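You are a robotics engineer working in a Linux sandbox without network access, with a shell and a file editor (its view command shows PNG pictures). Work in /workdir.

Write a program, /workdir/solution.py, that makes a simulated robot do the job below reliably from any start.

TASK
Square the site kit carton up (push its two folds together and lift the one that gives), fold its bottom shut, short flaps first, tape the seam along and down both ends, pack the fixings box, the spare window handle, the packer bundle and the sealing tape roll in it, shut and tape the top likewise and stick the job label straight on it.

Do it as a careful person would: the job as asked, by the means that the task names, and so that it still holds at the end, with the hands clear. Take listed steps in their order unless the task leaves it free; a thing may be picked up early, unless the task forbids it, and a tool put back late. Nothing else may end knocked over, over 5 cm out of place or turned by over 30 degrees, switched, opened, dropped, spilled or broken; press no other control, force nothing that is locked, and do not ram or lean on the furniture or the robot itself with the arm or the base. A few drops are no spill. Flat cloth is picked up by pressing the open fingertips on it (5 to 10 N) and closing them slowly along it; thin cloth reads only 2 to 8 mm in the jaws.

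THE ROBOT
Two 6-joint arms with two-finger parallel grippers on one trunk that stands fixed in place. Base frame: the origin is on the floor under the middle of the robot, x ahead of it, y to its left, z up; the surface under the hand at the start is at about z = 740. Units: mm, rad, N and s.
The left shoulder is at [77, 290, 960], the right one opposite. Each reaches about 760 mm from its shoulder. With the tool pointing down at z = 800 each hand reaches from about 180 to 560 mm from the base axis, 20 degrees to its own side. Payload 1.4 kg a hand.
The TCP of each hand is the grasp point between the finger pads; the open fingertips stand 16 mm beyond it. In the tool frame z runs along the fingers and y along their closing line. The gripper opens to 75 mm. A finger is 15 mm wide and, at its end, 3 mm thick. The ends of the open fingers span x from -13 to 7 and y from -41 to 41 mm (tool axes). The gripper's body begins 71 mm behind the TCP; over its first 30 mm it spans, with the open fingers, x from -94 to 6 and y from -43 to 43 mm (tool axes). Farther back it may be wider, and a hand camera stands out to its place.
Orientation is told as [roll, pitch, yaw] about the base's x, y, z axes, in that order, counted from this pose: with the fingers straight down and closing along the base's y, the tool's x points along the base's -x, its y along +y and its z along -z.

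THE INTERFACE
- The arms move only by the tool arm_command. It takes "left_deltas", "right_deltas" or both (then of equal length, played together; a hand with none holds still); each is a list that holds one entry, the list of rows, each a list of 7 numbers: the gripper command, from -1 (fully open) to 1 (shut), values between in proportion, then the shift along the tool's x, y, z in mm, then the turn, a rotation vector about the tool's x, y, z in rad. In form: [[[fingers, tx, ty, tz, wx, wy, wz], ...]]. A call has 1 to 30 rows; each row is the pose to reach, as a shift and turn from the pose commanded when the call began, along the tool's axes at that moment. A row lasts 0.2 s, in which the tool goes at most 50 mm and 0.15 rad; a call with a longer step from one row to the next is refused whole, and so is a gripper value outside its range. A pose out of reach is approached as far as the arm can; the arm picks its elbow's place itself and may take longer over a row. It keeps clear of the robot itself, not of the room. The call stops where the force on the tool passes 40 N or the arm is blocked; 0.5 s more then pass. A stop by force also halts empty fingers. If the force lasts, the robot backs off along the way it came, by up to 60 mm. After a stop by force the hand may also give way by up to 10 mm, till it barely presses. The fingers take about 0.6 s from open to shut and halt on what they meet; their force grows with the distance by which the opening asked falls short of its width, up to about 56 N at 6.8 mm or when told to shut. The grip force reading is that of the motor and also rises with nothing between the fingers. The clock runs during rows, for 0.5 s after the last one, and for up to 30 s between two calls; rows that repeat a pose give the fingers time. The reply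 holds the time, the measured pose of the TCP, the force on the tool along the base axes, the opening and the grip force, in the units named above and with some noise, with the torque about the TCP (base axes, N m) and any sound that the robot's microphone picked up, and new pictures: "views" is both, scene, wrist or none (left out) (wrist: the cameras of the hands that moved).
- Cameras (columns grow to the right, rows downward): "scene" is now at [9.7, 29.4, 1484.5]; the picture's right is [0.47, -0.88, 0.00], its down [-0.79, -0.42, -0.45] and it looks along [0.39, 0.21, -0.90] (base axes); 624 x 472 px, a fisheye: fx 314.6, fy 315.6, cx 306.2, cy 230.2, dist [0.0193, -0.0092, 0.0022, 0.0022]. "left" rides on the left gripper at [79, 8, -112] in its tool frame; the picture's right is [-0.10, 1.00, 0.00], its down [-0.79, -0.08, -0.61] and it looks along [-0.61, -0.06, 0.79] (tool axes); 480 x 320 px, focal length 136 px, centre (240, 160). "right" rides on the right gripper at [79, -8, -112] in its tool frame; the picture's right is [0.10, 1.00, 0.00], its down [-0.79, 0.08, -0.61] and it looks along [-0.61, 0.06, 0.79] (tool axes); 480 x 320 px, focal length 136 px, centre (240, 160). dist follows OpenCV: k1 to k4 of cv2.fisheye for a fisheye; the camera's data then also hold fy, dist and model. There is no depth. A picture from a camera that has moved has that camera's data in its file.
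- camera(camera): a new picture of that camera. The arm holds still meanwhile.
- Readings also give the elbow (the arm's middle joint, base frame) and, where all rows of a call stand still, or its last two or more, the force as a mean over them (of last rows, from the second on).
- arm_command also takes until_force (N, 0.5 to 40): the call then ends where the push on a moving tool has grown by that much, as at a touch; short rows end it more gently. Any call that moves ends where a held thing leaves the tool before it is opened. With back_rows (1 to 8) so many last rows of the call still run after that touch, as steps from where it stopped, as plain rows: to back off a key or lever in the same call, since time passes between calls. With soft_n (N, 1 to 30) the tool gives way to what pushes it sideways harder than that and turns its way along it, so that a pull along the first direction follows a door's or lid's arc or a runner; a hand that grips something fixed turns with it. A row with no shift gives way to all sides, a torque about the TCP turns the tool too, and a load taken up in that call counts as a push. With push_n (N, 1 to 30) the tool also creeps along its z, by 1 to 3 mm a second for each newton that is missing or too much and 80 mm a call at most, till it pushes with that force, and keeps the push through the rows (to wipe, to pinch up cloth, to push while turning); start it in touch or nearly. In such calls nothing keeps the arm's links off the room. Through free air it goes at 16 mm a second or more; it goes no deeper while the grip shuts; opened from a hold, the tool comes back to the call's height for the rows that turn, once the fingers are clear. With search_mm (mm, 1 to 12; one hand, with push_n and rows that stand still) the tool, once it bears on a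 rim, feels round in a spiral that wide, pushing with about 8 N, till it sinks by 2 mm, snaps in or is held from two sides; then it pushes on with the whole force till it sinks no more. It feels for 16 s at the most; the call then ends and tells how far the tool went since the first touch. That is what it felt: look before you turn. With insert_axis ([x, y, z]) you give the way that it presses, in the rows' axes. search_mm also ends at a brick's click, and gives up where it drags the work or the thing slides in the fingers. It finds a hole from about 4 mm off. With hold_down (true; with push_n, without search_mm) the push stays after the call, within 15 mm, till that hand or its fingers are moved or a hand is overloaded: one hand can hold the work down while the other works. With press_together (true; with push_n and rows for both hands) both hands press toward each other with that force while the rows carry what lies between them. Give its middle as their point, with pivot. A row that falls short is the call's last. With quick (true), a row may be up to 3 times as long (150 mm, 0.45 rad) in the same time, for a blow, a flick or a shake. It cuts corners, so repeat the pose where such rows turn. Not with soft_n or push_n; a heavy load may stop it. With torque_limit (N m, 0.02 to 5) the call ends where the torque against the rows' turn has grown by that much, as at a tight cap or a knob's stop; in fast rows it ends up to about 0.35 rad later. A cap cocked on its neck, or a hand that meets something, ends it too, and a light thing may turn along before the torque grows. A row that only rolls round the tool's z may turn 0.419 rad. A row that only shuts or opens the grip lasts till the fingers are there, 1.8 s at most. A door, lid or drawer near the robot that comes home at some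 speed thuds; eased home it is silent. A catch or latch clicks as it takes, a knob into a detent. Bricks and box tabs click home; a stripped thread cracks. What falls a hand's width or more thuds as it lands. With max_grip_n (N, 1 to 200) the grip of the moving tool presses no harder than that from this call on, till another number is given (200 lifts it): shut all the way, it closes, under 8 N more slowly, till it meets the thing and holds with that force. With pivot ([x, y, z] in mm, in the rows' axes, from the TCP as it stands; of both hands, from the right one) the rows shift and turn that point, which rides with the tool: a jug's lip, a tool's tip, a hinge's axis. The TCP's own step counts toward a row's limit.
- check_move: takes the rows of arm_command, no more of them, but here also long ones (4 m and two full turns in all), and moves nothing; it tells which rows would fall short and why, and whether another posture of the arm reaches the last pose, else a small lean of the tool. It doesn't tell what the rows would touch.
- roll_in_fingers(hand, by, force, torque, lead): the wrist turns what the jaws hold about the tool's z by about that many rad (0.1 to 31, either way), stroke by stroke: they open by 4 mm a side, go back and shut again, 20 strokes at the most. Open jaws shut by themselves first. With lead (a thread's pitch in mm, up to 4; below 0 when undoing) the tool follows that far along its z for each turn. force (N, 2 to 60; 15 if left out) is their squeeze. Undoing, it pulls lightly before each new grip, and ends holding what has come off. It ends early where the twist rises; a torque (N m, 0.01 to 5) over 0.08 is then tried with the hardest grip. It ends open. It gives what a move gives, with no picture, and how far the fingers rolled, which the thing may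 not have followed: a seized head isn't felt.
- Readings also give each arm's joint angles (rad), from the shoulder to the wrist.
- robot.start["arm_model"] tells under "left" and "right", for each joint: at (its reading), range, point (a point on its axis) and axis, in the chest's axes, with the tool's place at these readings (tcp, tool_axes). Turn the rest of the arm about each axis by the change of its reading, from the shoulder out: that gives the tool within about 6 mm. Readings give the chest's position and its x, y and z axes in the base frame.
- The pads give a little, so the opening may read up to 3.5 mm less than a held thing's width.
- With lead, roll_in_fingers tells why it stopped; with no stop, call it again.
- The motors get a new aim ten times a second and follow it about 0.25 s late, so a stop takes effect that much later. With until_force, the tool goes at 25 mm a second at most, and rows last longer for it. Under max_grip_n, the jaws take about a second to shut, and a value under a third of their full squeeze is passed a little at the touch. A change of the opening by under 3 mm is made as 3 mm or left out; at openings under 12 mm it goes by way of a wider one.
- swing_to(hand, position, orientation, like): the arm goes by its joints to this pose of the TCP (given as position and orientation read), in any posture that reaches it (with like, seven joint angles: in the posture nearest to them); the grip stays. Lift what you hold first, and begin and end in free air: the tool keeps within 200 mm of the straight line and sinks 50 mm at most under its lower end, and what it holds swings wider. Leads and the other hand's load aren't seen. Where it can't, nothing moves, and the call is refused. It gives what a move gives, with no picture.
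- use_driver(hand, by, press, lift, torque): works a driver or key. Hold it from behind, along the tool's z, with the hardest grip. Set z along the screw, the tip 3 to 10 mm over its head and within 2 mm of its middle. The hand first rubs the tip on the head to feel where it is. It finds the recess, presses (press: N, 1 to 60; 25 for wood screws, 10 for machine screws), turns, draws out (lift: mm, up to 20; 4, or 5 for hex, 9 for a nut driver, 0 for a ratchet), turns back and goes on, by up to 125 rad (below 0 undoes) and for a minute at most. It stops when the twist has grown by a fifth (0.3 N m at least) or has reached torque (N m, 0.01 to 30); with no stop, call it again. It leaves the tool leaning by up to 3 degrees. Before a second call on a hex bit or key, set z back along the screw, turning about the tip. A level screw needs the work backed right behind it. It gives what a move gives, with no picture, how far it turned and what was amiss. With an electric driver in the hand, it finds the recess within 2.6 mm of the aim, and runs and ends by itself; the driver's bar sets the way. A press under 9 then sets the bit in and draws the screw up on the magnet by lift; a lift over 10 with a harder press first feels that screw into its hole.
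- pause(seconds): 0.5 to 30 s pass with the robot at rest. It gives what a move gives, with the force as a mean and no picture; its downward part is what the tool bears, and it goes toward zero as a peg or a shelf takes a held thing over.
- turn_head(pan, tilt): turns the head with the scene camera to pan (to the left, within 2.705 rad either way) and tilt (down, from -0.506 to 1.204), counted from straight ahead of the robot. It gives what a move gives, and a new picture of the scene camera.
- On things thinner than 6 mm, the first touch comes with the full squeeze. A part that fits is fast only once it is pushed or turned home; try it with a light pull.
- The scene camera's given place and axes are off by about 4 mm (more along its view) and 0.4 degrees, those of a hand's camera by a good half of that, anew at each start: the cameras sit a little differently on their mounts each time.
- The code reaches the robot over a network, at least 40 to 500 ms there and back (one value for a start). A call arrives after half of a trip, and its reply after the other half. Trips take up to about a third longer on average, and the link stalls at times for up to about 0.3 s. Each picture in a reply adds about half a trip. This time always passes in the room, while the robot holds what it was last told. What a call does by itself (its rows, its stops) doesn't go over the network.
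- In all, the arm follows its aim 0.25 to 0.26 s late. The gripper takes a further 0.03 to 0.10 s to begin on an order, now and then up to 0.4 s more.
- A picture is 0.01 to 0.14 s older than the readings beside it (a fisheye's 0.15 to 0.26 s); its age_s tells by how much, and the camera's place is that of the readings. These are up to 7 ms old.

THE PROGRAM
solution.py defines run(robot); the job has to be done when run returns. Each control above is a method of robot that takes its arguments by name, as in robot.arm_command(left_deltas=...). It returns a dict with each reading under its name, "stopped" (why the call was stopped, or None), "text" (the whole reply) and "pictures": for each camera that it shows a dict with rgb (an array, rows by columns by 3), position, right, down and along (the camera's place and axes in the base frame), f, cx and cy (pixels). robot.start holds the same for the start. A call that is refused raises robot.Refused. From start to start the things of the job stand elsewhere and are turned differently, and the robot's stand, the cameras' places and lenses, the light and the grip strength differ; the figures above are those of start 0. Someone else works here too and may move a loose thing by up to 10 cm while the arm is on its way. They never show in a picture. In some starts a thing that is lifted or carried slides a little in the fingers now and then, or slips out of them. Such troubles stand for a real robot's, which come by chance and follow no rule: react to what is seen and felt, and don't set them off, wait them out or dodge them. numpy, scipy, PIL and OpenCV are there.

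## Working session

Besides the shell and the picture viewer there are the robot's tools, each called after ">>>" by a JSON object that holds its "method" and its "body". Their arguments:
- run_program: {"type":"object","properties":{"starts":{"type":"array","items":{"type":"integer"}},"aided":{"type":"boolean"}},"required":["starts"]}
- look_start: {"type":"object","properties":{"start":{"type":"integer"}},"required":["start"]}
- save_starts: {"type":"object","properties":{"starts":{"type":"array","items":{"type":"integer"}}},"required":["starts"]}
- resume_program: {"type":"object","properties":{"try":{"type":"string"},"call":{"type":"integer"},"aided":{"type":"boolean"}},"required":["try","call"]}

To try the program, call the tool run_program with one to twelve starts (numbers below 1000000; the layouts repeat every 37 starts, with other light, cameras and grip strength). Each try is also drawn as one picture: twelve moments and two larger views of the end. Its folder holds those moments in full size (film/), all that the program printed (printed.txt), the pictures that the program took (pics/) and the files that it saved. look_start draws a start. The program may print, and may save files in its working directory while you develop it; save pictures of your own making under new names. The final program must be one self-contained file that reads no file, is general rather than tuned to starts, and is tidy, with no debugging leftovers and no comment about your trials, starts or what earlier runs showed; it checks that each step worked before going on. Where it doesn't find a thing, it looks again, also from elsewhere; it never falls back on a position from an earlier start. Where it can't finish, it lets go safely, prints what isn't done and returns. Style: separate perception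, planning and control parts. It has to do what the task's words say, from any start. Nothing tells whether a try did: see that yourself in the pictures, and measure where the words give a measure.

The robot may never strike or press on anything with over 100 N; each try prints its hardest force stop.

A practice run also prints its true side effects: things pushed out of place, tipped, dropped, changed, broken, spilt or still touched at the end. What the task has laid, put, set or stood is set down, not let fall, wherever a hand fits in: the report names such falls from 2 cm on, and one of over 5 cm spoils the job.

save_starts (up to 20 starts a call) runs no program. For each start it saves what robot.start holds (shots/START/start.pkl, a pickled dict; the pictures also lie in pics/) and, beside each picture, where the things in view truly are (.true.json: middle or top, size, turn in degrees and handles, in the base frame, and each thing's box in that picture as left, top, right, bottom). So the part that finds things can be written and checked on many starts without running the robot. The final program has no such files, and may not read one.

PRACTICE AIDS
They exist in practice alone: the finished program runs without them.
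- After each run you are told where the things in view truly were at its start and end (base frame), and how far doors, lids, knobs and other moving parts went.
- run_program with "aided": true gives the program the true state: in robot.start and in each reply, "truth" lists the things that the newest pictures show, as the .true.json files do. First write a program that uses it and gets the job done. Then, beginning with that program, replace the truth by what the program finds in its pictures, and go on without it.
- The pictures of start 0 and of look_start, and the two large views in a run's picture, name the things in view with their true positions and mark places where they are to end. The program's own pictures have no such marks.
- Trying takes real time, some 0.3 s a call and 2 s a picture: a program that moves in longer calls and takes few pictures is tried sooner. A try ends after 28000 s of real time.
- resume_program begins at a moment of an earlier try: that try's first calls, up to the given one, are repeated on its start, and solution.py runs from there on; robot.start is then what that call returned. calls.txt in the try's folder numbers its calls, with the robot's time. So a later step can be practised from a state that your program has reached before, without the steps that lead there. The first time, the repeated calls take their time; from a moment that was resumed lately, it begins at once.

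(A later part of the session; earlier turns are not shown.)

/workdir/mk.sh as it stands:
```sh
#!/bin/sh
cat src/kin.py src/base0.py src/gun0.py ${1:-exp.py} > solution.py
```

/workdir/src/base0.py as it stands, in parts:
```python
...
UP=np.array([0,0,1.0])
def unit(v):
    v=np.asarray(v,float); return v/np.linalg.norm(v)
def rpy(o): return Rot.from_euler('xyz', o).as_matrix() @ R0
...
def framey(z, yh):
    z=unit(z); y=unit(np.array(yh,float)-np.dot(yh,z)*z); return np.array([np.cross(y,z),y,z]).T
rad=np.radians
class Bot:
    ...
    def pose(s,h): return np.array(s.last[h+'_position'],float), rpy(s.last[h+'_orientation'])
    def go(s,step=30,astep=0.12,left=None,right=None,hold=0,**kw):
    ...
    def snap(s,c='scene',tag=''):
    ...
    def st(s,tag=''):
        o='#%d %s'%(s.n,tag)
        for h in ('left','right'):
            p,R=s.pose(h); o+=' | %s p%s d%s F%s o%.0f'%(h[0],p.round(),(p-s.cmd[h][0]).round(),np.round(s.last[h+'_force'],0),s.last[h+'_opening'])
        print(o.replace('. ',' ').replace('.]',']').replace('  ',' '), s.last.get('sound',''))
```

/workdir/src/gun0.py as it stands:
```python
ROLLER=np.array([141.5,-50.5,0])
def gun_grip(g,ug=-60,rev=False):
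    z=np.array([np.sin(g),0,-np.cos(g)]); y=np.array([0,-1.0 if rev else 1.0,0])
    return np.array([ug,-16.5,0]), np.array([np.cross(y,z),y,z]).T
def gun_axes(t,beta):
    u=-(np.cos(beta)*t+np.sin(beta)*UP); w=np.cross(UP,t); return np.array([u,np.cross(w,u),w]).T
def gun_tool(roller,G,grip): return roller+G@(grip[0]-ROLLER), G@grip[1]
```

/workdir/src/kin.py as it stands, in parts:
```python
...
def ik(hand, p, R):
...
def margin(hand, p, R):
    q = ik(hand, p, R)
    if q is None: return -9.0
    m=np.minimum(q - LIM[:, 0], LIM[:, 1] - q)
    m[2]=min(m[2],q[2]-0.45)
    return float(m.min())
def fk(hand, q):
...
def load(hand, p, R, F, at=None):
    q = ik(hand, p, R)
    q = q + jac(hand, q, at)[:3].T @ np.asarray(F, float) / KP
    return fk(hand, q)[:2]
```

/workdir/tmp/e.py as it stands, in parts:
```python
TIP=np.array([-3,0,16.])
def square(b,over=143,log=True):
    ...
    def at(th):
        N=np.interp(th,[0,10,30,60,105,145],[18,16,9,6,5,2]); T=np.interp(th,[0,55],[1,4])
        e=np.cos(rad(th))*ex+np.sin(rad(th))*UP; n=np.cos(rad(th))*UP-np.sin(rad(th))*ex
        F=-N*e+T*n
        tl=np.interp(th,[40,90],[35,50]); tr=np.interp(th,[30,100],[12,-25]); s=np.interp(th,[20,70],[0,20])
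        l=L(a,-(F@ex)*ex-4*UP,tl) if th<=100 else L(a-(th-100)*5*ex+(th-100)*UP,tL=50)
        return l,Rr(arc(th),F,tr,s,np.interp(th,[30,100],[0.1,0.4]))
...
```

```bash
cd /workdir && cat > exp_turn.py <<'EOF'
Y=np.array([0,1.0,0]); X=np.array([1.0,0,0])
SG={'left':1,'right':-1}
def tipof(b,h): return b.pose(h)[0]+b.pose(h)[1]@TIP
def both(b,f,ts,**kw): return b.go(left=[f('left',t) for t in ts],right=[f('right',t) for t in ts],**kw)
def quarter(b,c0,e0,c1,e1,z1,F=7):
    def clamp(h,c,e,p,out=0,F=0):
        s=SG[h]; f=np.cross(e,UP); d=np.cos(p)*f-np.sin(p)*UP; R=framey(-s*e+d,e); P=c+s*(113.5+out)*e
        return load(h,P-R@TIP,R,-s*F*e,P)
    both(b,lambda h,t:clamp(h,c0+t*UP,e0,rad(35),40),[130,0]); b.st('beside')
    both(b,lambda h,t:clamp(h,c0,e0,rad(35),0,F),[0],step=5); b.st('squeeze'); b.snap(tag='squeeze')
    def at(h,t):
        c=c0+(c1-c0)*t; c[2]=np.interp(t,[0,.2,.5,.8,1],[c0[2],880,905,900,z1]); 
        return clamp(h,c,unit(e0+(e1-e0)*t),rad(np.interp(t,[0,0.1,0.9,1],[35,35,125,125])),0,F)
    both(b,at,np.linspace(0,.5,6),step=10,astep=0.06); b.snap(tag='mid')
    both(b,at,np.linspace(.5,1,6),step=10,astep=0.06); b.st('down'); b.snap(tag='down')
    c=c1*[1,1,0]+z1*UP
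    both(b,lambda h,t:clamp(h,c,e1,rad(125),25),[0],step=6)
    both(b,lambda h,t:clamp(h,c+t[0]*UP,e1,rad(t[1]),60),[(0,120),(60,80)]); b.snap(tag='free')
def shorts(b,c,e,zh,over=135):
    f=np.cross(e,UP)
    def at(h,phi,r=58,F=0,gap=0):
        s=SG[h]; a=rad(phi); n=np.cos(a)*s*e+np.sin(a)*UP; u=np.cos(a)*UP-np.sin(a)*s*e
        P=c*[1,1,0]+zh*UP+110*s*e+r*u+(5+gap)*n-20*f; tl=rad(np.interp(phi,[0,60,130],[50,35,18]))
        R=framey(-np.cos(tl)*UP-np.sin(tl)*s*e,e); return load(h,P-R@TIP,R,-F*n,P)
    both(b,lambda h,t:at(h,0,gap=25),[0]); b.st('ready')
    last=0
    for ph in (45,90,over):
        both(b,lambda h,t:at(h,t,F=min(2,t/20)),np.linspace(last,ph,5),step=6); b.st('ph%d'%ph); b.snap(tag='ph%d'%ph); last=ph
    both(b,lambda h,t:at(h,t,gap=5),[110,80,50],step=10); both(b,lambda h,t:at(h,30,r=90,gap=60),[0]); b.snap(tag='free')
EOF
cat > exp.py <<'EOF'
def run(robot):
    b=Bot(robot); square(b,log=False)
    t=b.T['inside']; a=rad(t['yaw']); ex=np.array([np.cos(a),np.sin(a),0]); ey=np.cross(UP,ex)
    c=np.array(t['top'])+42*ey
    b.go(left=(np.array([380,250,950.]),rpy([-0.5,0,0])),right=(np.array([380,-250,980.]),rpy([0.5,0,0])))
    quarter(b,c,-ex,np.array([390,0,0.]),Y,864)
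    for k,v in b.T.items():
        if 'wall' in k or k=='inside': print(k,v.get('centre',v.get('top')))
    shorts(b,np.array([390,0,0.]),Y,914)
EOF
sed -i 's/L(a-(th-100)\*5\*ex+(th-100)\*UP,tL=50)/L(a-(th-100)*4*ex+(th-100)*2.5*UP,tL=50)/' exp_sq.py
cat exp_sq.py exp_turn.py exp.py > tmp/e.py; ./mk.sh tmp/e.py
```

```text
(no output)
```

>>> {"method": "run_program", "body": {"starts": [3], "aided": true}}

```text
start 3: the program ran to its end; ended at 81 s after 36 calls; force stops 0; side effects: none; picture: runs/023_start3/film.png
truly, at the start (base frame, mm): fixings box middle [391.0, 160.0, 756.0], turned 27.0 degrees; site kit carton inside top [413.0, -34.0, 818.0], turned -91.0 degrees; spare window handle middle [500.0, 365.0, 749.0], turned 68.0 degrees; packer bundle middle [597.0, 163.0, 752.0], turned 154.0 degrees; sealing tape roll middle [398.0, 319.0, 750.0], turned -102.0 degrees; job label middle [707.0, 185.0, 815.0], turned -100.0 degrees; site kit carton front bottom flap middle [369.0, -33.0, 742.0], turned to 0.0 degrees (shut 90.0, open 0.0); site kit carton left bottom flap middle [373.0, 2.0, 748.0], turned to 0.0 degrees (shut 90.0, open 0.0); site kit carton back bottom flap middle [367.0, -183.0, 751.0], turned to 0.0 degrees (shut 90.0, open 0.0); site kit carton left wall middle [456.0, 1.0, 748.0], turned to 2.0 degrees (shut 90.0, open 0.0); site kit carton back wall middle [453.0, -184.0, 751.0], turned to 178.0 degrees (shut 90.0, open 0.0); site kit carton front top flap middle [541.0, -35.0, 742.0], turned to 0.0 degrees (shut 90.0, open 0.0); site kit carton left top flap middle [538.0, 0.0, 748.0], turned to 0.0 degrees (shut 90.0, open 0.0); site kit carton back top flap middle [540.0, -185.0, 751.0],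 turned to 0.0 degrees (shut 90.0, open 0.0)
truly, at the end (base frame, mm): site kit carton middle [323.0, 1.0, 864.0], turned -88.0 degrees; fixings box middle [390.0, 162.0, 756.0], turned 24.0 degrees; site kit carton inside top [399.0, 3.0, 906.0], turned -88.0 degrees; spare window handle middle [500.0, 365.0, 749.0], turned 68.0 degrees; packer bundle middle [597.0, 163.0, 752.0], turned 154.0 degrees; sealing tape roll middle [398.0, 319.0, 750.0], turned -102.0 degrees; job label middle [707.0, 185.0, 815.0], turned -100.0 degrees; site kit carton left bottom flap middle [396.0, 77.0, 925.0], turned to 64.8 degrees (shut 90.0, open 0.0); site kit carton right bottom flap middle [403.0, -78.0, 925.0], turned to 63.2 degrees (shut 90.0, open 0.0); site kit carton front bottom flap middle [322.0, 1.0, 950.0], turned to -1.3 degrees (shut 90.0, open 0.0); site kit carton left wall middle [396.0, 111.0, 864.0], turned to 87.2 degrees (shut 90.0, open 0.0); site kit carton right wall middle [402.0, -112.0, 864.0], turned to 87.2 degrees (shut 90.0, open 0.0); site kit carton back bottom flap middle [477.0, -2.0, 950.0], turned to -1.2 degrees (shut 90.0, open 0.0); site kit carton back wall middle [476.0, -2.0, 864.0], turned to 92.8 degrees (shut 90.0, open 0.0); site kit carton left top flap middle [396.0, 111.0, 782.0], turned to 0.1 degrees (shut 90.0, open 0.0); site kit carton right top flap middle [402.0, -112.0, 782.0], turned to -0.0 degrees (shut 90.0, open 0.0)
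truly, parts that move: site kit carton front bottom flap turns from 90 (shut) to 0 (open) degrees: 0 at the start, -1.3 to 1.3 on the way, -1.3 at the end; site kit carton left bottom flap turns from 90 (shut) to 0 (open) degrees: 0 at the start, 0 to 123.4 on the way, 64.8 at the end; site kit carton back bottom flap turns from 90 (shut) to 0 (open) degrees: 0 at the start, -1.2 to 0 on the way, -1.2 at the end; site kit carton left wall turns from 90 (shut) to 0 (open) degrees: 2 at the start, 2 to 135 on the way, 87.2 at the end; site kit carton back wall turns from 90 (shut) to 0 (open) degrees: 178 at the start, 45 to 178 on the way, 92.8 at the end; site kit carton front top flap turns from 90 (shut) to 0 (open) degrees: 0 at the start, 0 to 1.3 on the way, 0.9 at the end; site kit carton left top flap turns from 90 (shut) to 0 (open) degrees: 0 at the start, 0 to 0.1 on the way, 0.1 at the end; site kit carton back top flap turns from 90 (shut) to 0 (open) degrees: 0 at the start, 0 to 0.5 on the way, 0.5 at the end
#14 free [scene] in[413. -20. 818.]/-90 lw=88 lbf=1 fbf=1
#16 beside | l p[448 147 825] d[4 2 3] F[-0 0 2] o0 | r p[ 449 -186 826] d[ 5 -1 4] F[ 1 -1 1] o0 
#17 squeeze | l p[440 102 829] d[ 8 21 -5] F[-2 7 2] o0 | r p[ 442 -142 827] d[ 11 -21 -4] F[-1 -7 2] o0 
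#18 squeeze [scene] in[420. -19. 818.]/-90 lw=88 lbf=1 fbf=1
#20 mid [scene] in[401.  -7. 931.]/-89 lw=88 lbf=1 fbf=1
#21 down | l p[393 121 881] d[-2 16 -4] F[4 5 2] o0 | r p[ 395 -125 879] d[ -1 -20 -5] F[-1 -6 0] o0 
#22 down [scene] in[398.   1. 907.]/-89 lw=88 lbf=1 fbf=1
#25 free [scene] in[398.   1. 906.]/-88 lbf=1 lw=88 fbf=1
inside [398.0, 1.0, 906.0]
left wall [395.0, 110.0, 864.0]
back wall [475.0, -2.0, 864.0]
right wall [401.0, -113.0, 864.0]
#26 ready | l p[368 155 977] d[ 2 3 -6] F[-1 -0 -1] o0 | r p[ 367 -156 976] d[-0 -4 -6] F[-4 -0 -2] o0 
#27 ph45 | l p[365 97 967] d[-2 17 -1] F[-3 6 0] o0 | r p[366 -94 970] d[ -1 -13  2] F[-2 -6 1] o0 
#28 ph45 [scene] in[399.   3. 906.]/-88 lbf=27 rbf=28 lw=86 fbf=1
#29 ph90 | l p[364 70 940] d[-2 7 14] F[-0 5 4] o0 | r p[365 -65 940] d[-1 -2 14] F[-2 -4 3] o0 
#30 ph90 [scene] in[398.   3. 906.]/-88 lbf=75 rbf=74 lw=87 ftf=1
#31 ph135 | l p[365 72 905] d[ 0 -8 19] F[ 0 -0 4] o0 | r p[367 -68 903] d[ 2 11 17] F[1 1 5] o0 
#32 ph135 [scene] in[398.   3. 906.]/-88 lbf=123 rbf=120 lw=87 ftf=1
#35 free [scene] in[399.   3. 906.]/-88 lbf=64 rbf=63 lw=87
```

```bash
cd /workdir && rm -f tmp/m.png && ./sheet.py 023 4 1.3 all; cut -c1-220 runs/023*/printed.txt
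```

```text
#14 free [scene] in[413. -20. 818.]/-90 lw=88 lbf=1 fbf=1
#16 beside | l p[448 147 825] d[4 2 3] F[-0 0 2] o0 | r p[ 449 -186 826] d[ 5 -1 4] F[ 1 -1 1] o0 
#17 squeeze | l p[440 102 829] d[ 8 21 -5] F[-2 7 2] o0 | r p[ 442 -142 827] d[ 11 -21 -4] F[-1 -7 2] o0 
#18 squeeze [scene] in[420. -19. 818.]/-90 lw=88 lbf=1 fbf=1
#20 mid [scene] in[401.  -7. 931.]/-89 lw=88 lbf=1 fbf=1
#21 down | l p[393 121 881] d[-2 16 -4] F[4 5 2] o0 | r p[ 395 -125 879] d[ -1 -20 -5] F[-1 -6 0] o0 
#22 down [scene] in[398.   1. 907.]/-89 lw=88 lbf=1 fbf=1
#25 free [scene] in[398.   1. 906.]/-88 lbf=1 lw=88 fbf=1
inside [398.0, 1.0, 906.0]
left wall [395.0, 110.0, 864.0]
back wall [475.0, -2.0, 864.0]
right wall [401.0, -113.0, 864.0]
#26 ready | l p[368 155 977] d[ 2 3 -6] F[-1 -0 -1] o0 | r p[ 367 -156 976] d[-0 -4 -6] F[-4 -0 -2] o0 
#27 ph45 | l p[365 97 967] d[-2 17 -1] F[-3 6 0] o0 | r p[366 -94 970] d[ -1 -13  2] F[-2 -6 1] o0 
#28 ph45 [scene] in[399.   3. 906.]/-88 lbf=27 rbf=28 lw=86 fbf=1
#29 ph90 | l p[364 70 940] d[-2 7 14] F[-0 5 4] o0 | r p[365 -65 940] d[-1 -2 14] F[-2 -4 3] o0 
#30 ph90 [scene] in[398.   3. 906.]/-88 lbf=75 rbf=74 lw=87 ftf=1
#31 ph135 | l p[365 72 905] d[ 0 -8 19] F[ 0 -0 4] o0 | r p[367 -68 903] d[ 2 11 17] F[1 1 5] o0 
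#32 ph135 [scene] in[398.   3. 906.]/-88 lbf=123 rbf=120 lw=87 ftf=1
#35 free [scene] in[399.   3. 906.]/-88 lbf=64 rbf=63 lw=87
```

View /workdir/tmp/m.png

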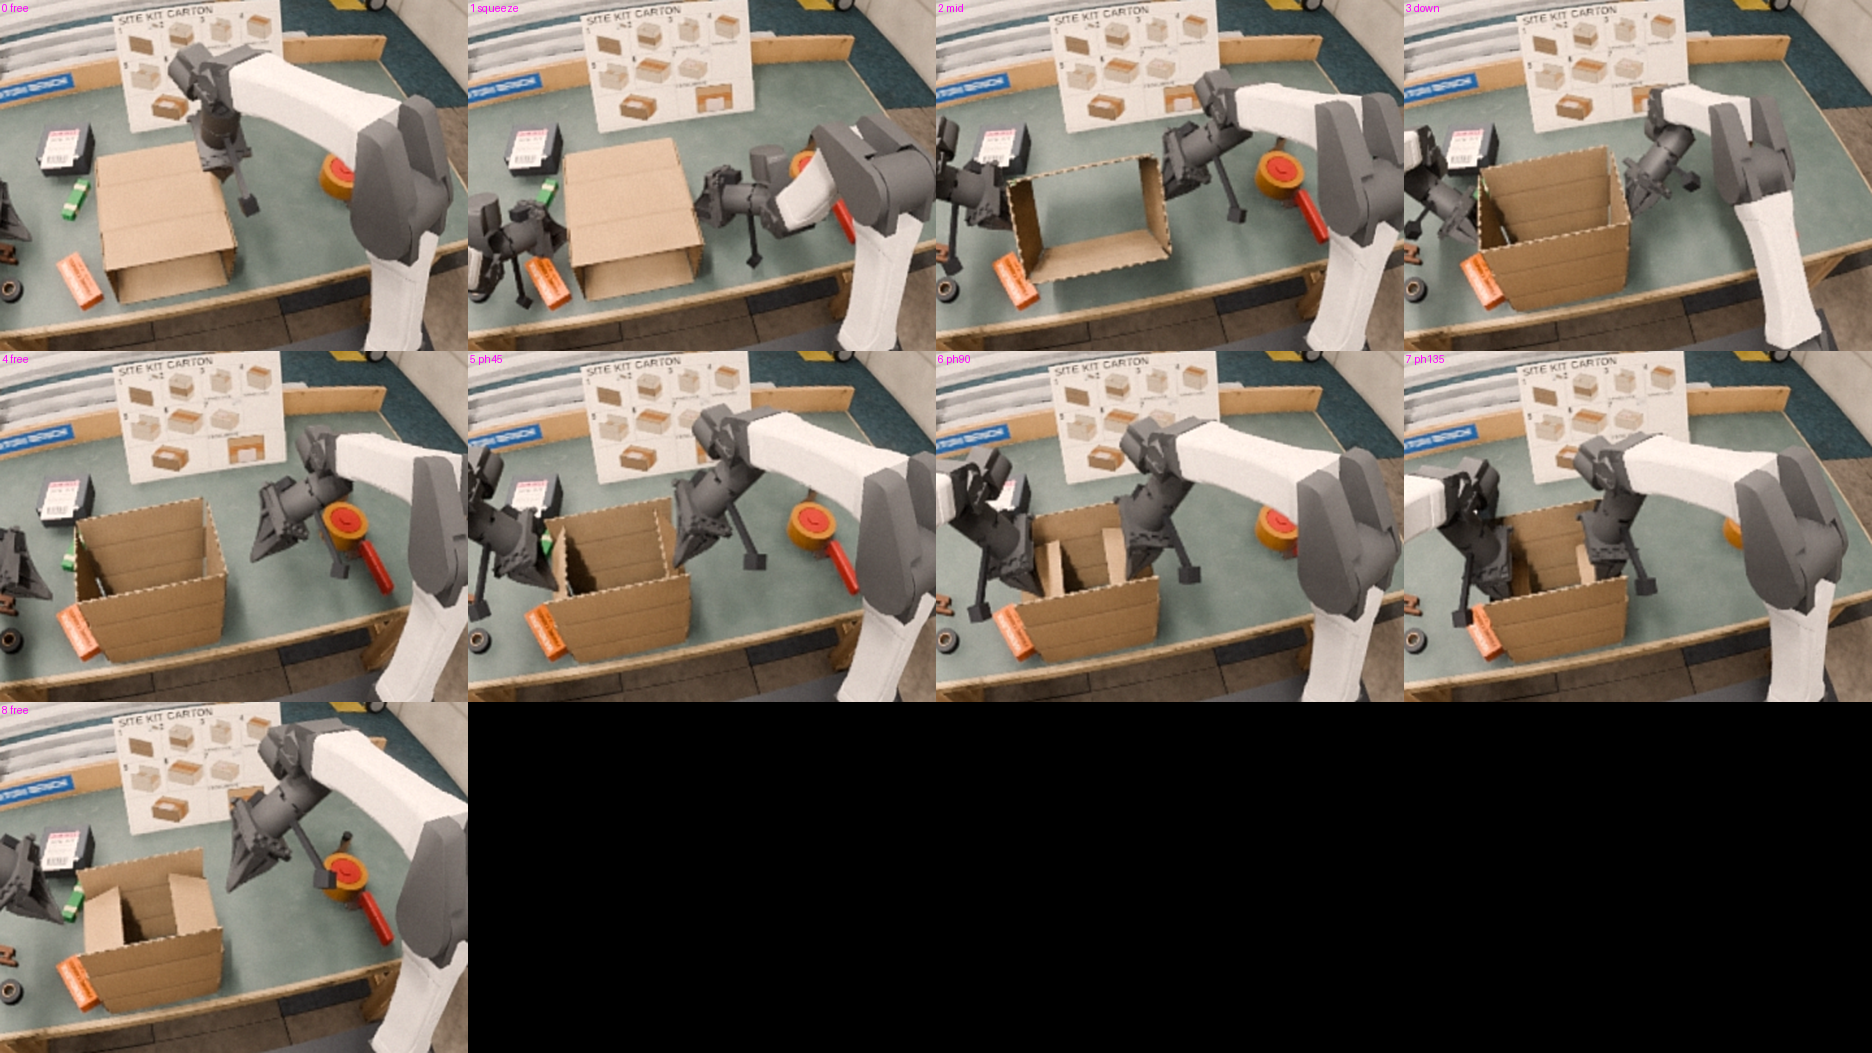

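```bash
cd /workdir
cat > src/body.py <<'EOF'
# spheres: (x, y, z, r) in the tool frame
def hand_spheres(opening=0):
    o=opening/2; S=[]
    for s in (1,-1):
        S+=[(-3,s*(o+1),9,7),(-6,s*(o+3),-5,10),(-10,s*(o+6),-22,14),(-20,s*(o+10),-42,21),(-48,s*(o+6),-52,20)]
        S+=[(x,s*22,-80,28) for x in (-18,-70)]
    S+=[(-44,0,z,32) for z in (-115,-140,-165)]+[(90,0,-120,17),(60,0,-118,8),(35,0,-116,8),(10,0,-114,10)]
    return np.array(S,float)
def arm_spheres(hand,q,opening=0):
    p,R,P,A=fk(hand,q); H=hand_spheres(opening); C=[p+H[:,:3]@R.T]; r=[H[:,3]]
    x0=-A[4]*(1 if hand=='left' else -1); way=unit(P[4]-P[3])
    fore=P[3]-P[2]; f=unit(fore); n=np.cross(f,A[1]); 
    C.append(np.array([P[4]-x0*d+way*e for d,e in ((35,0),(62,0),(62,-35),(35,-60))]+[P[3]])); r.append(np.array([32,32,28,30,40.]))
    C.append(np.array([P[2]+fore*t+n*30*(1-t) for t in np.linspace(0,0.85,7)])); r.append(np.array([58,52,42,36,34,34,34.]))
    C.append(np.array([P[1]+(P[2]-P[1])*t for t in np.linspace(0,0.85,6)])); r.append(np.array([55,45,42,42,45,52.]))
    return np.vstack(C),np.concatenate(r)
GUN=np.array([(u,-16.5,0,17) for u in (-140,-115,-90,-65,-40)]+[(31.5+26*np.cos(a),7+26*np.sin(a),0,33) for a in np.arange(6)*np.pi/3]+[(-15,-5,-10,28),(100,-25,0,28),(125,-40,14,14),(125,-40,-14,14)],float)
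def gap(a,b): return (np.linalg.norm(a[0][:,None]-b[0][None],axis=-1)-a[1][:,None]-b[1][None]).min()
def box_gap(a,c,E,half):
    d=np.abs((a[0]-c)@E)-half
    return (np.linalg.norm(np.maximum(d,0),axis=1)+np.minimum(d.max(1),0)-a[1]).min()
EOF
cat > tmp/s3.py <<'EOF'
import itertools
for f in ('kin','base0','gun0','body'): exec(open('/workdir/src/%s.py'%f).read())
def path(top):
    o=[(-126,top-50,90),(-126,top,90),(-110,top+12,90),(-30,top+12,85),(40,top+12,60),(110,top+12,45),(126,top,45),(126,top-55,45),(126,top-55,70)]
    return o
res=[]
for rev,g,ug in ((1,0,-52),(1,15,-55),(1,30,-60),(1,-15,-60),(0,0,-60),(0,25,-65),(0,45,-70)):
  grip=gun_grip(rad(g),ug,rev)
  for td in range(0,360,10):
    t=np.array([np.cos(rad(td)),np.sin(rad(td)),0]); E=np.array([t,np.cross(UP,t),UP]).T
    for x in (370,400,430,460):
      for y in (-200,-150,-100,-50,0,50,100):
        m=9; cl=99
        for top in (922,851):
          for s,z,be in path(top):
            p,R=gun_tool(np.array([x,y,z])+s*t,gun_axes(t,rad(be)),grip); m=min(m,margin('right',p,R))
            if m<0: break
            cl=min(cl,box_gap(arm_spheres('right',ik('right',p,R),22),np.array([x,y,(740+top)/2]),E,np.array([114,79,(top-740)/2])))
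          if m<0: break
        if m>0: res.append((round(m,2),rev,g,td,x,y,round(cl)))
res.sort(reverse=True)
from collections import defaultdict
best={}
for r in res: best.setdefault((r[1],r[2],r[3],r[4]),r)
for k in sorted(best):
    if k[3] in (370,400) and best[k][0]>0.1: print(best[k])
EOF
python3 tmp/s3.py
```

```text
(0.17, 1, 0, 90, 400, -50, 52)
(0.21, 1, 0, 100, 370, 0, 52)
(0.3, 1, 0, 100, 400, 0, 52)
(0.37, 1, 0, 110, 370, 50, 52)
(0.47, 1, 0, 110, 400, 50, 52)
(0.48, 1, 0, 120, 370, 100, 52)
(0.49, 1, 0, 120, 400, 100, 52)
(0.51, 1, 0, 130, 370, 100, 52)
(0.54, 1, 0, 130, 400, 100, 52)
(0.53, 1, 0, 140, 370, 100, 52)
(0.54, 1, 0, 140, 400, 100, 52)
(0.4, 1, 0, 150, 370, 100, 52)
(0.4, 1, 0, 150, 400, 100, 52)
(0.29, 1, 0, 160, 370, 100, 52)
(0.29, 1, 0, 160, 400, 100, 52)
(0.19, 1, 0, 170, 370, 100, 52)
(0.2, 1, 0, 170, 400, 100, 52)
(0.13, 1, 0, 180, 370, 100, 52)
(0.13, 1, 0, 180, 400, 100, 52)
(0.18, 1, 15, 80, 370, -200, 94)
(0.21, 1, 15, 80, 400, -200, 94)
(0.23, 1, 15, 90, 370, -200, 94)
(0.28, 1, 15, 90, 400, -200, 94)
(0.3, 1, 15, 100, 370, -200, 94)
(0.36, 1, 15, 100, 400, -200, 94)
(0.37, 1, 15, 110, 370, -200, 94)
(0.44, 1, 15, 110, 400, -200, 94)
(0.43, 1, 15, 120, 370, -150, 94)
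(0.51, 1, 15, 120, 400, -150, 94)
(0.51, 1, 15, 130, 370, 50, 94)
(0.58, 1, 15, 130, 400, -50, 94)
(0.64, 1, 15, 140, 370, 100, 94)
(0.7, 1, 15, 140, 400, 100, 94)
(0.78, 1, 15, 150, 370, 100, 94)
(0.85, 1, 15, 150, 400, 100, 94)
(0.76, 1, 15, 160, 370, 100, 94)
(0.61, 1, 15, 160, 400, 50, 94)
(0.41, 1, 15, 170, 370, 100, 94)
(0.26, 1, 15, 170, 400, 50, 94)
(0.22, 1, 30, 100, 370, -200, 99)
(0.36, 1, 30, 100, 400, -200, 99)
(0.37, 1, 30, 110, 370, -200, 99)
(0.41, 1, 30, 110, 400, -200, 99)
(0.41, 1, 30, 120, 370, -200, 99)
(0.46, 1, 30, 120, 400, -200, 99)
(0.45, 1, 30, 130, 370, -150, 99)
(0.52, 1, 30, 130, 400, -200, 99)
(0.53, 1, 30, 140, 370, 50, 99)
(0.59, 1, 30, 140, 400, -150, 99)
(0.62, 1, 30, 150, 370, 0, 99)
(0.51, 1, 30, 150, 400, -50, 99)
(0.39, 1, 30, 160, 370, -50, 99)
```

```bash
cd /workdir
cat >> exp_turn.py <<'EOF'
def jgo(b,h,p,R,n=10,**kw):
    q0=ik(h,*b.cmd[h]); q1=ik(h,p,R)
    return b.go(**{h:[fk(h,q0+(q1-q0)*k/n)[:2] for k in range(1,n+1)]},**kw)
def dirv(d): return np.array([np.cos(rad(d)),np.sin(rad(d)),0])
def carton(b):
    t=b.T['inside']; return np.array(t['top'])*[1,1,0], t['yaw']+180
def yaw_by_pinch(b,c0,a0,c1,a1,ztop):
    def at(t,up=0):
        c=c0+(c1-c0)*t; e=dirv(a0+(a1-a0)*t); n=np.cross(UP,e)
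        R=framey(-UP,-n); return c+77*n+(ztop-12+up)*UP,R
    b.grip(right=45); jgo(b,'right',*at(0,45)); b.go(right=at(0),step=10); b.st('over flap')
    b.grip(right=0,n=5,max_grip_n=20); b.st('pinched')
    b.go(right=[at(t,6) for t in np.linspace(0,1,9)]+[at(1,-3)],step=10,astep=0.07); b.st('yawed')
    b.grip(right=45); b.go(right=at(1,45)); b.snap(tag='yawed')
def longs(b,c,a,zh,over=105,F=5):
    e=dirv(a); m=np.cross(e,UP)
    def at(h,phi,r=56,F=0,gap=0):
        s=SG[h]; a=rad(phi); n=np.cos(a)*s*m+np.sin(a)*UP; u=np.cos(a)*UP-np.sin(a)*s*m
        P=c+zh*UP+75*s*m+r*u+(5+gap)*n; tl=rad(np.interp(phi,[0,90],[55,40]))
        R=framey(-np.cos(tl)*UP-np.sin(tl)*s*m,m); return load(h,P-R@TIP,R,-F*n,P)
    b.grip(left=0,right=0)
    both(b,lambda h,t:at(h,0,r=t,gap=40),[110,56]); b.st('ready')
    last=0
    for ph,f in ((45,4),(90,F),(over,F+3)):
        both(b,lambda h,t:at(h,t,F=min(f,t/10)),np.linspace(last,ph,5),step=6); b.st('ph%d'%ph); b.snap(tag='ph%d'%ph); last=ph
    both(b,lambda h,t:at(h,t,gap=5),[80,50,25],step=10); both(b,lambda h,t:at(h,20,r=90,gap=70),[0]); b.snap(tag='free')
EOF
cat > exp.py <<'EOF'
def run(robot):
    b=Bot(robot); square(b,log=False)
    t=b.T['inside']; a=rad(t['yaw']); ex=np.array([np.cos(a),np.sin(a),0]); ey=np.cross(UP,ex)
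    c=np.array(t['top'])+42*ey
    b.go(left=(np.array([380,250,950.]),rpy([-0.5,0,0])),right=(np.array([380,-250,980.]),rpy([0.5,0,0])))
    quarter(b,c,-ex,np.array([390,0,0.]),Y,864)
    c,a=carton(b); shorts(b,c,dirv(a),914,over=145)
    b.go(left=(np.array([330,300,1020.]),rpy([-0.5,0,0])))
    c,a=carton(b); yaw_by_pinch(b,c,a,np.array([400,10,0.]),165,992)
    c,a=carton(b); longs(b,c,a,918)
EOF
cat exp_sq.py exp_turn.py exp.py > tmp/e.py; ./mk.sh tmp/e.py
```

```text
(no output)
```

>>> {"method": "run_program", "body": {"starts": [3], "aided": true}}

```text
start 3: the program ran to its end; ended at 127 s after 56 calls; force stops 0; side effects: site carton front bottom is still touched; picture: runs/024_start3/film.png
truly, at the start (base frame, mm): fixings box middle [391.0, 160.0, 756.0], turned 27.0 degrees; site kit carton inside top [413.0, -34.0, 818.0], turned -91.0 degrees; spare window handle middle [500.0, 365.0, 749.0], turned 68.0 degrees; packer bundle middle [597.0, 163.0, 752.0], turned 154.0 degrees; sealing tape roll middle [398.0, 319.0, 750.0], turned -102.0 degrees; job label middle [707.0, 185.0, 815.0], turned -100.0 degrees; site kit carton front bottom flap middle [369.0, -33.0, 742.0], turned to 0.0 degrees (shut 90.0, open 0.0); site kit carton left bottom flap middle [373.0, 2.0, 748.0], turned to 0.0 degrees (shut 90.0, open 0.0); site kit carton back bottom flap middle [367.0, -183.0, 751.0], turned to 0.0 degrees (shut 90.0, open 0.0); site kit carton left wall middle [456.0, 1.0, 748.0], turned to 2.0 degrees (shut 90.0, open 0.0); site kit carton back wall middle [453.0, -184.0, 751.0], turned to 178.0 degrees (shut 90.0, open 0.0); site kit carton front top flap middle [541.0, -35.0, 742.0], turned to 0.0 degrees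 (shut 90.0, open 0.0); site kit carton left top flap middle [538.0, 0.0, 748.0], turned to 0.0 degrees (shut 90.0, open 0.0); site kit carton back top flap middle [540.0, -185.0, 751.0], turned to 0.0 degrees (shut 90.0, open 0.0)
truly, at the end (base frame, mm): site kit carton middle [382.0, -24.0, 944.0], turned -10.0 degrees; fixings box middle [386.0, 183.0, 756.0], turned 5.0 degrees; site kit carton inside top [380.0, 1.0, 1028.0], turned -10.0 degrees; spare window handle middle [500.0, 365.0, 749.0], turned 68.0 degrees; packer bundle middle [597.0, 163.0, 752.0], turned 154.0 degrees; sealing tape roll middle [398.0, 319.0, 750.0], turned -102.0 degrees; job label middle [707.0, 185.0, 815.0], turned -100.0 degrees; site kit carton front bottom flap middle [367.0, -85.0, 1003.0], turned to -3.2 degrees (shut 90.0, open 0.0); site kit carton back top flap middle [409.0, 144.0, 991.0], turned to 0.2 degrees (shut 90.0, open 0.0); site kit carton back wall middle [394.0, 84.0, 1052.0], turned to 90.7 degrees (shut 90.0, open 0.0); site kit carton right bottom flap middle [453.0, -22.0, 1045.0], turned to 68.7 degrees (shut 90.0, open 0.0); site kit carton left bottom flap middle [304.0, 3.0, 1033.0], turned to 70.2 degrees (shut 90.0, open 0.0); site kit carton back bottom flap middle [379.0, 25.0, 1114.0], turned to -1.1 degrees (shut 90.0, open 0.0); site kit carton left top flap middle [293.0, 106.0, 932.0], turned to 1.3 degrees (shut 90.0, open 0.0); site kit carton left wall middle [278.0, 49.0, 990.0], turned to 89.3 degrees (shut 90.0, open 0.0); site kit carton right top flap middle [512.0, 68.0, 948.0], turned to 0.2 degrees (shut 90.0, open 0.0)
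truly, parts that move: site kit carton front bottom flap turns from 90 (shut) to 0 (open) degrees: 0 at the start, -3.4 to 8.2 on the way, -3.2 at the end; site kit carton left bottom flap turns from 90 (shut) to 0 (open) degrees: 0 at the start, 0 to 133.8 on the way, 70.2 at the end; site kit carton back bottom flap turns from 90 (shut) to 0 (open) degrees: 0 at the start, -1.5 to 0 on the way, -1.1 at the end; site kit carton left wall turns from 90 (shut) to 0 (open) degrees: 2 at the start, 2 to 135 on the way, 89.3 at the end; site kit carton back wall turns from 90 (shut) to 0 (open) degrees: 178 at the start, 45 to 178 on the way, 90.7 at the end; site kit carton front top flap turns from 90 (shut) to 0 (open) degrees: 0 at the start, 0 to 14.4 on the way, 1.3 at the end; site kit carton left top flap turns from 90 (shut) to 0 (open) degrees: 0 at the start, 0 to 1.3 on the way, 1.3 at the end; site kit carton back top flap turns from 90 (shut) to 0 (open) degrees: 0 at the start, -0.2 to 0.3 on the way, 0.2 at the end
] o0 | r p[376 -65 940] d[ 1 -2 14] F[-2 -3 4] o0 
#30 ph90 [scene] in[398.   1. 906.]/-89 lbf=79 rbf=75 lw=87 fbf=1
#31 ph145 | l p[373 73 896] d[ 1 -13 17] F[ 1 -2 3] o0 | r p[377 -74 894] d[ 2 14 15] F[1 2 4] o0 
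#32 ph145 [scene] in[398.   1. 906.]/-89 rbf=131 lbf=133 lw=87 fbf=1 ftf=1
#35 free [scene] in[399.   1. 906.]/-89 lbf=73 rbf=69 fbf=1 lw=87
   !margin left -0.02 [ 330.  300. 1020.]
   NOTE left hand out of reach, approached as far as the arm can row 6 (row 6: joint 4 at its end (1 is at the shoulder); short by 11.0 mm and 0.017 rad)
   !margin right -0.27 [ 322.01   -0.34 1025.  ]
   NOTE right hand out of reach, approached as far as the arm can row 18 (row 18: joint 4, 6 at its end (1 is at the shoulder); short by 3.0 mm and 0.035 rad)
   !margin right -0.27 [322.01  -0.34 980.  ]
#39 over flap | l p[ 338 288 1017] d[ 8 -12 -3] F[ 2 -1 1] o0 | r p[325 -8 979] d[ 3 -7 -1] F[2 1 1] o45 
#40 pinched | l p[ 337 288 1017] d[ 7 -12 -3] F[ 2 -0 1] o0 | r p[326 -8 978] d[ 4 -8 -2] F[2 1 0] o3 
   !margin right -0.27 [380.07 -64.38 977.  ]
   NOTE right hand out of reach, approached as far as the arm can row 25 (row 25: joint 4 at its end (1 is at the shoulder); short by 6.0 mm and 0.052 rad)
#41 yawed | l p[ 337 288 1017] d[ 7 -12 -3] F[ 2 -0 1] o0 | r p[391 -57 976] d[11 7 -0] F[-3 -1 -2] o3 
   !margin right -0.26 [ 380.07  -64.38 1025.  ]
   NOTE right hand out of reach, approached as far as the arm can row 1 (row 1: joint 4 at its end (1 is at the shoulder); short by 21.0 mm and 0.0 rad)
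#44 yawed [scene] in[387.  21. 906.]/-5 rbf=68 lbf=70 lw=86 ltf=1
   !margin left -0.02 [395.61 153.86 983.18]
   !margin right -0.09 [ 372.41 -111.34  983.18]
#46 ready | l p[399 146 988] d[ 3 -8 5] F[ 2 0 -0] o0 | r p[ 386 -105 933] d[ 14  6 -50] F[2 0 0] o3 
#47 ph45 | l p[397 95 963] d[10 27 -2] F[ 0 15 6] o0 | r p[385 -63 892] d[ 7 -36 -71] F[ -2 -18  0] o3 
#48 ph45 [scene] in[377.  24. 897.]/-2 fbf=7 rbf=68 lbf=70 lw=89 ltf=1 ftf=7
#49 ph90 | l p[392 75 950] d[ 7 16 35] F[-1 13 15] o0 | r p[381 -59 846] d[ 5 -40 -67] F[ 1 -18  0] o17 
#50 ph90 [scene] in[373.  19. 871.]/-2 fbf=8 lbf=70 lw=89 ltf=1 ftf=10
#51 ph105 | l p[387 68 941] d[ 4 -6 53] F[-1 10 17] o0 | r p[378 -60 824] d[ 8 -27 -59] F[ 1 -14 -0] o21 
#52 ph105 [scene] in[369.  14. 858.]/-3 fbf=8 lbf=71 lw=89 ltf=1 ftf=14
STOP stopped in row 13 (right hand): the held thing left the tool; the commanded pose is now the measured one
#55 free [scene] in[ 380.    1. 1028.]/-10 rbf=68 lbf=70 ltf=1 lw=89
```

```bash
cd /workdir && rm -f tmp/m.png && ./sheet.py 024 4 1.3 7-14
```

```text
(no output)
```

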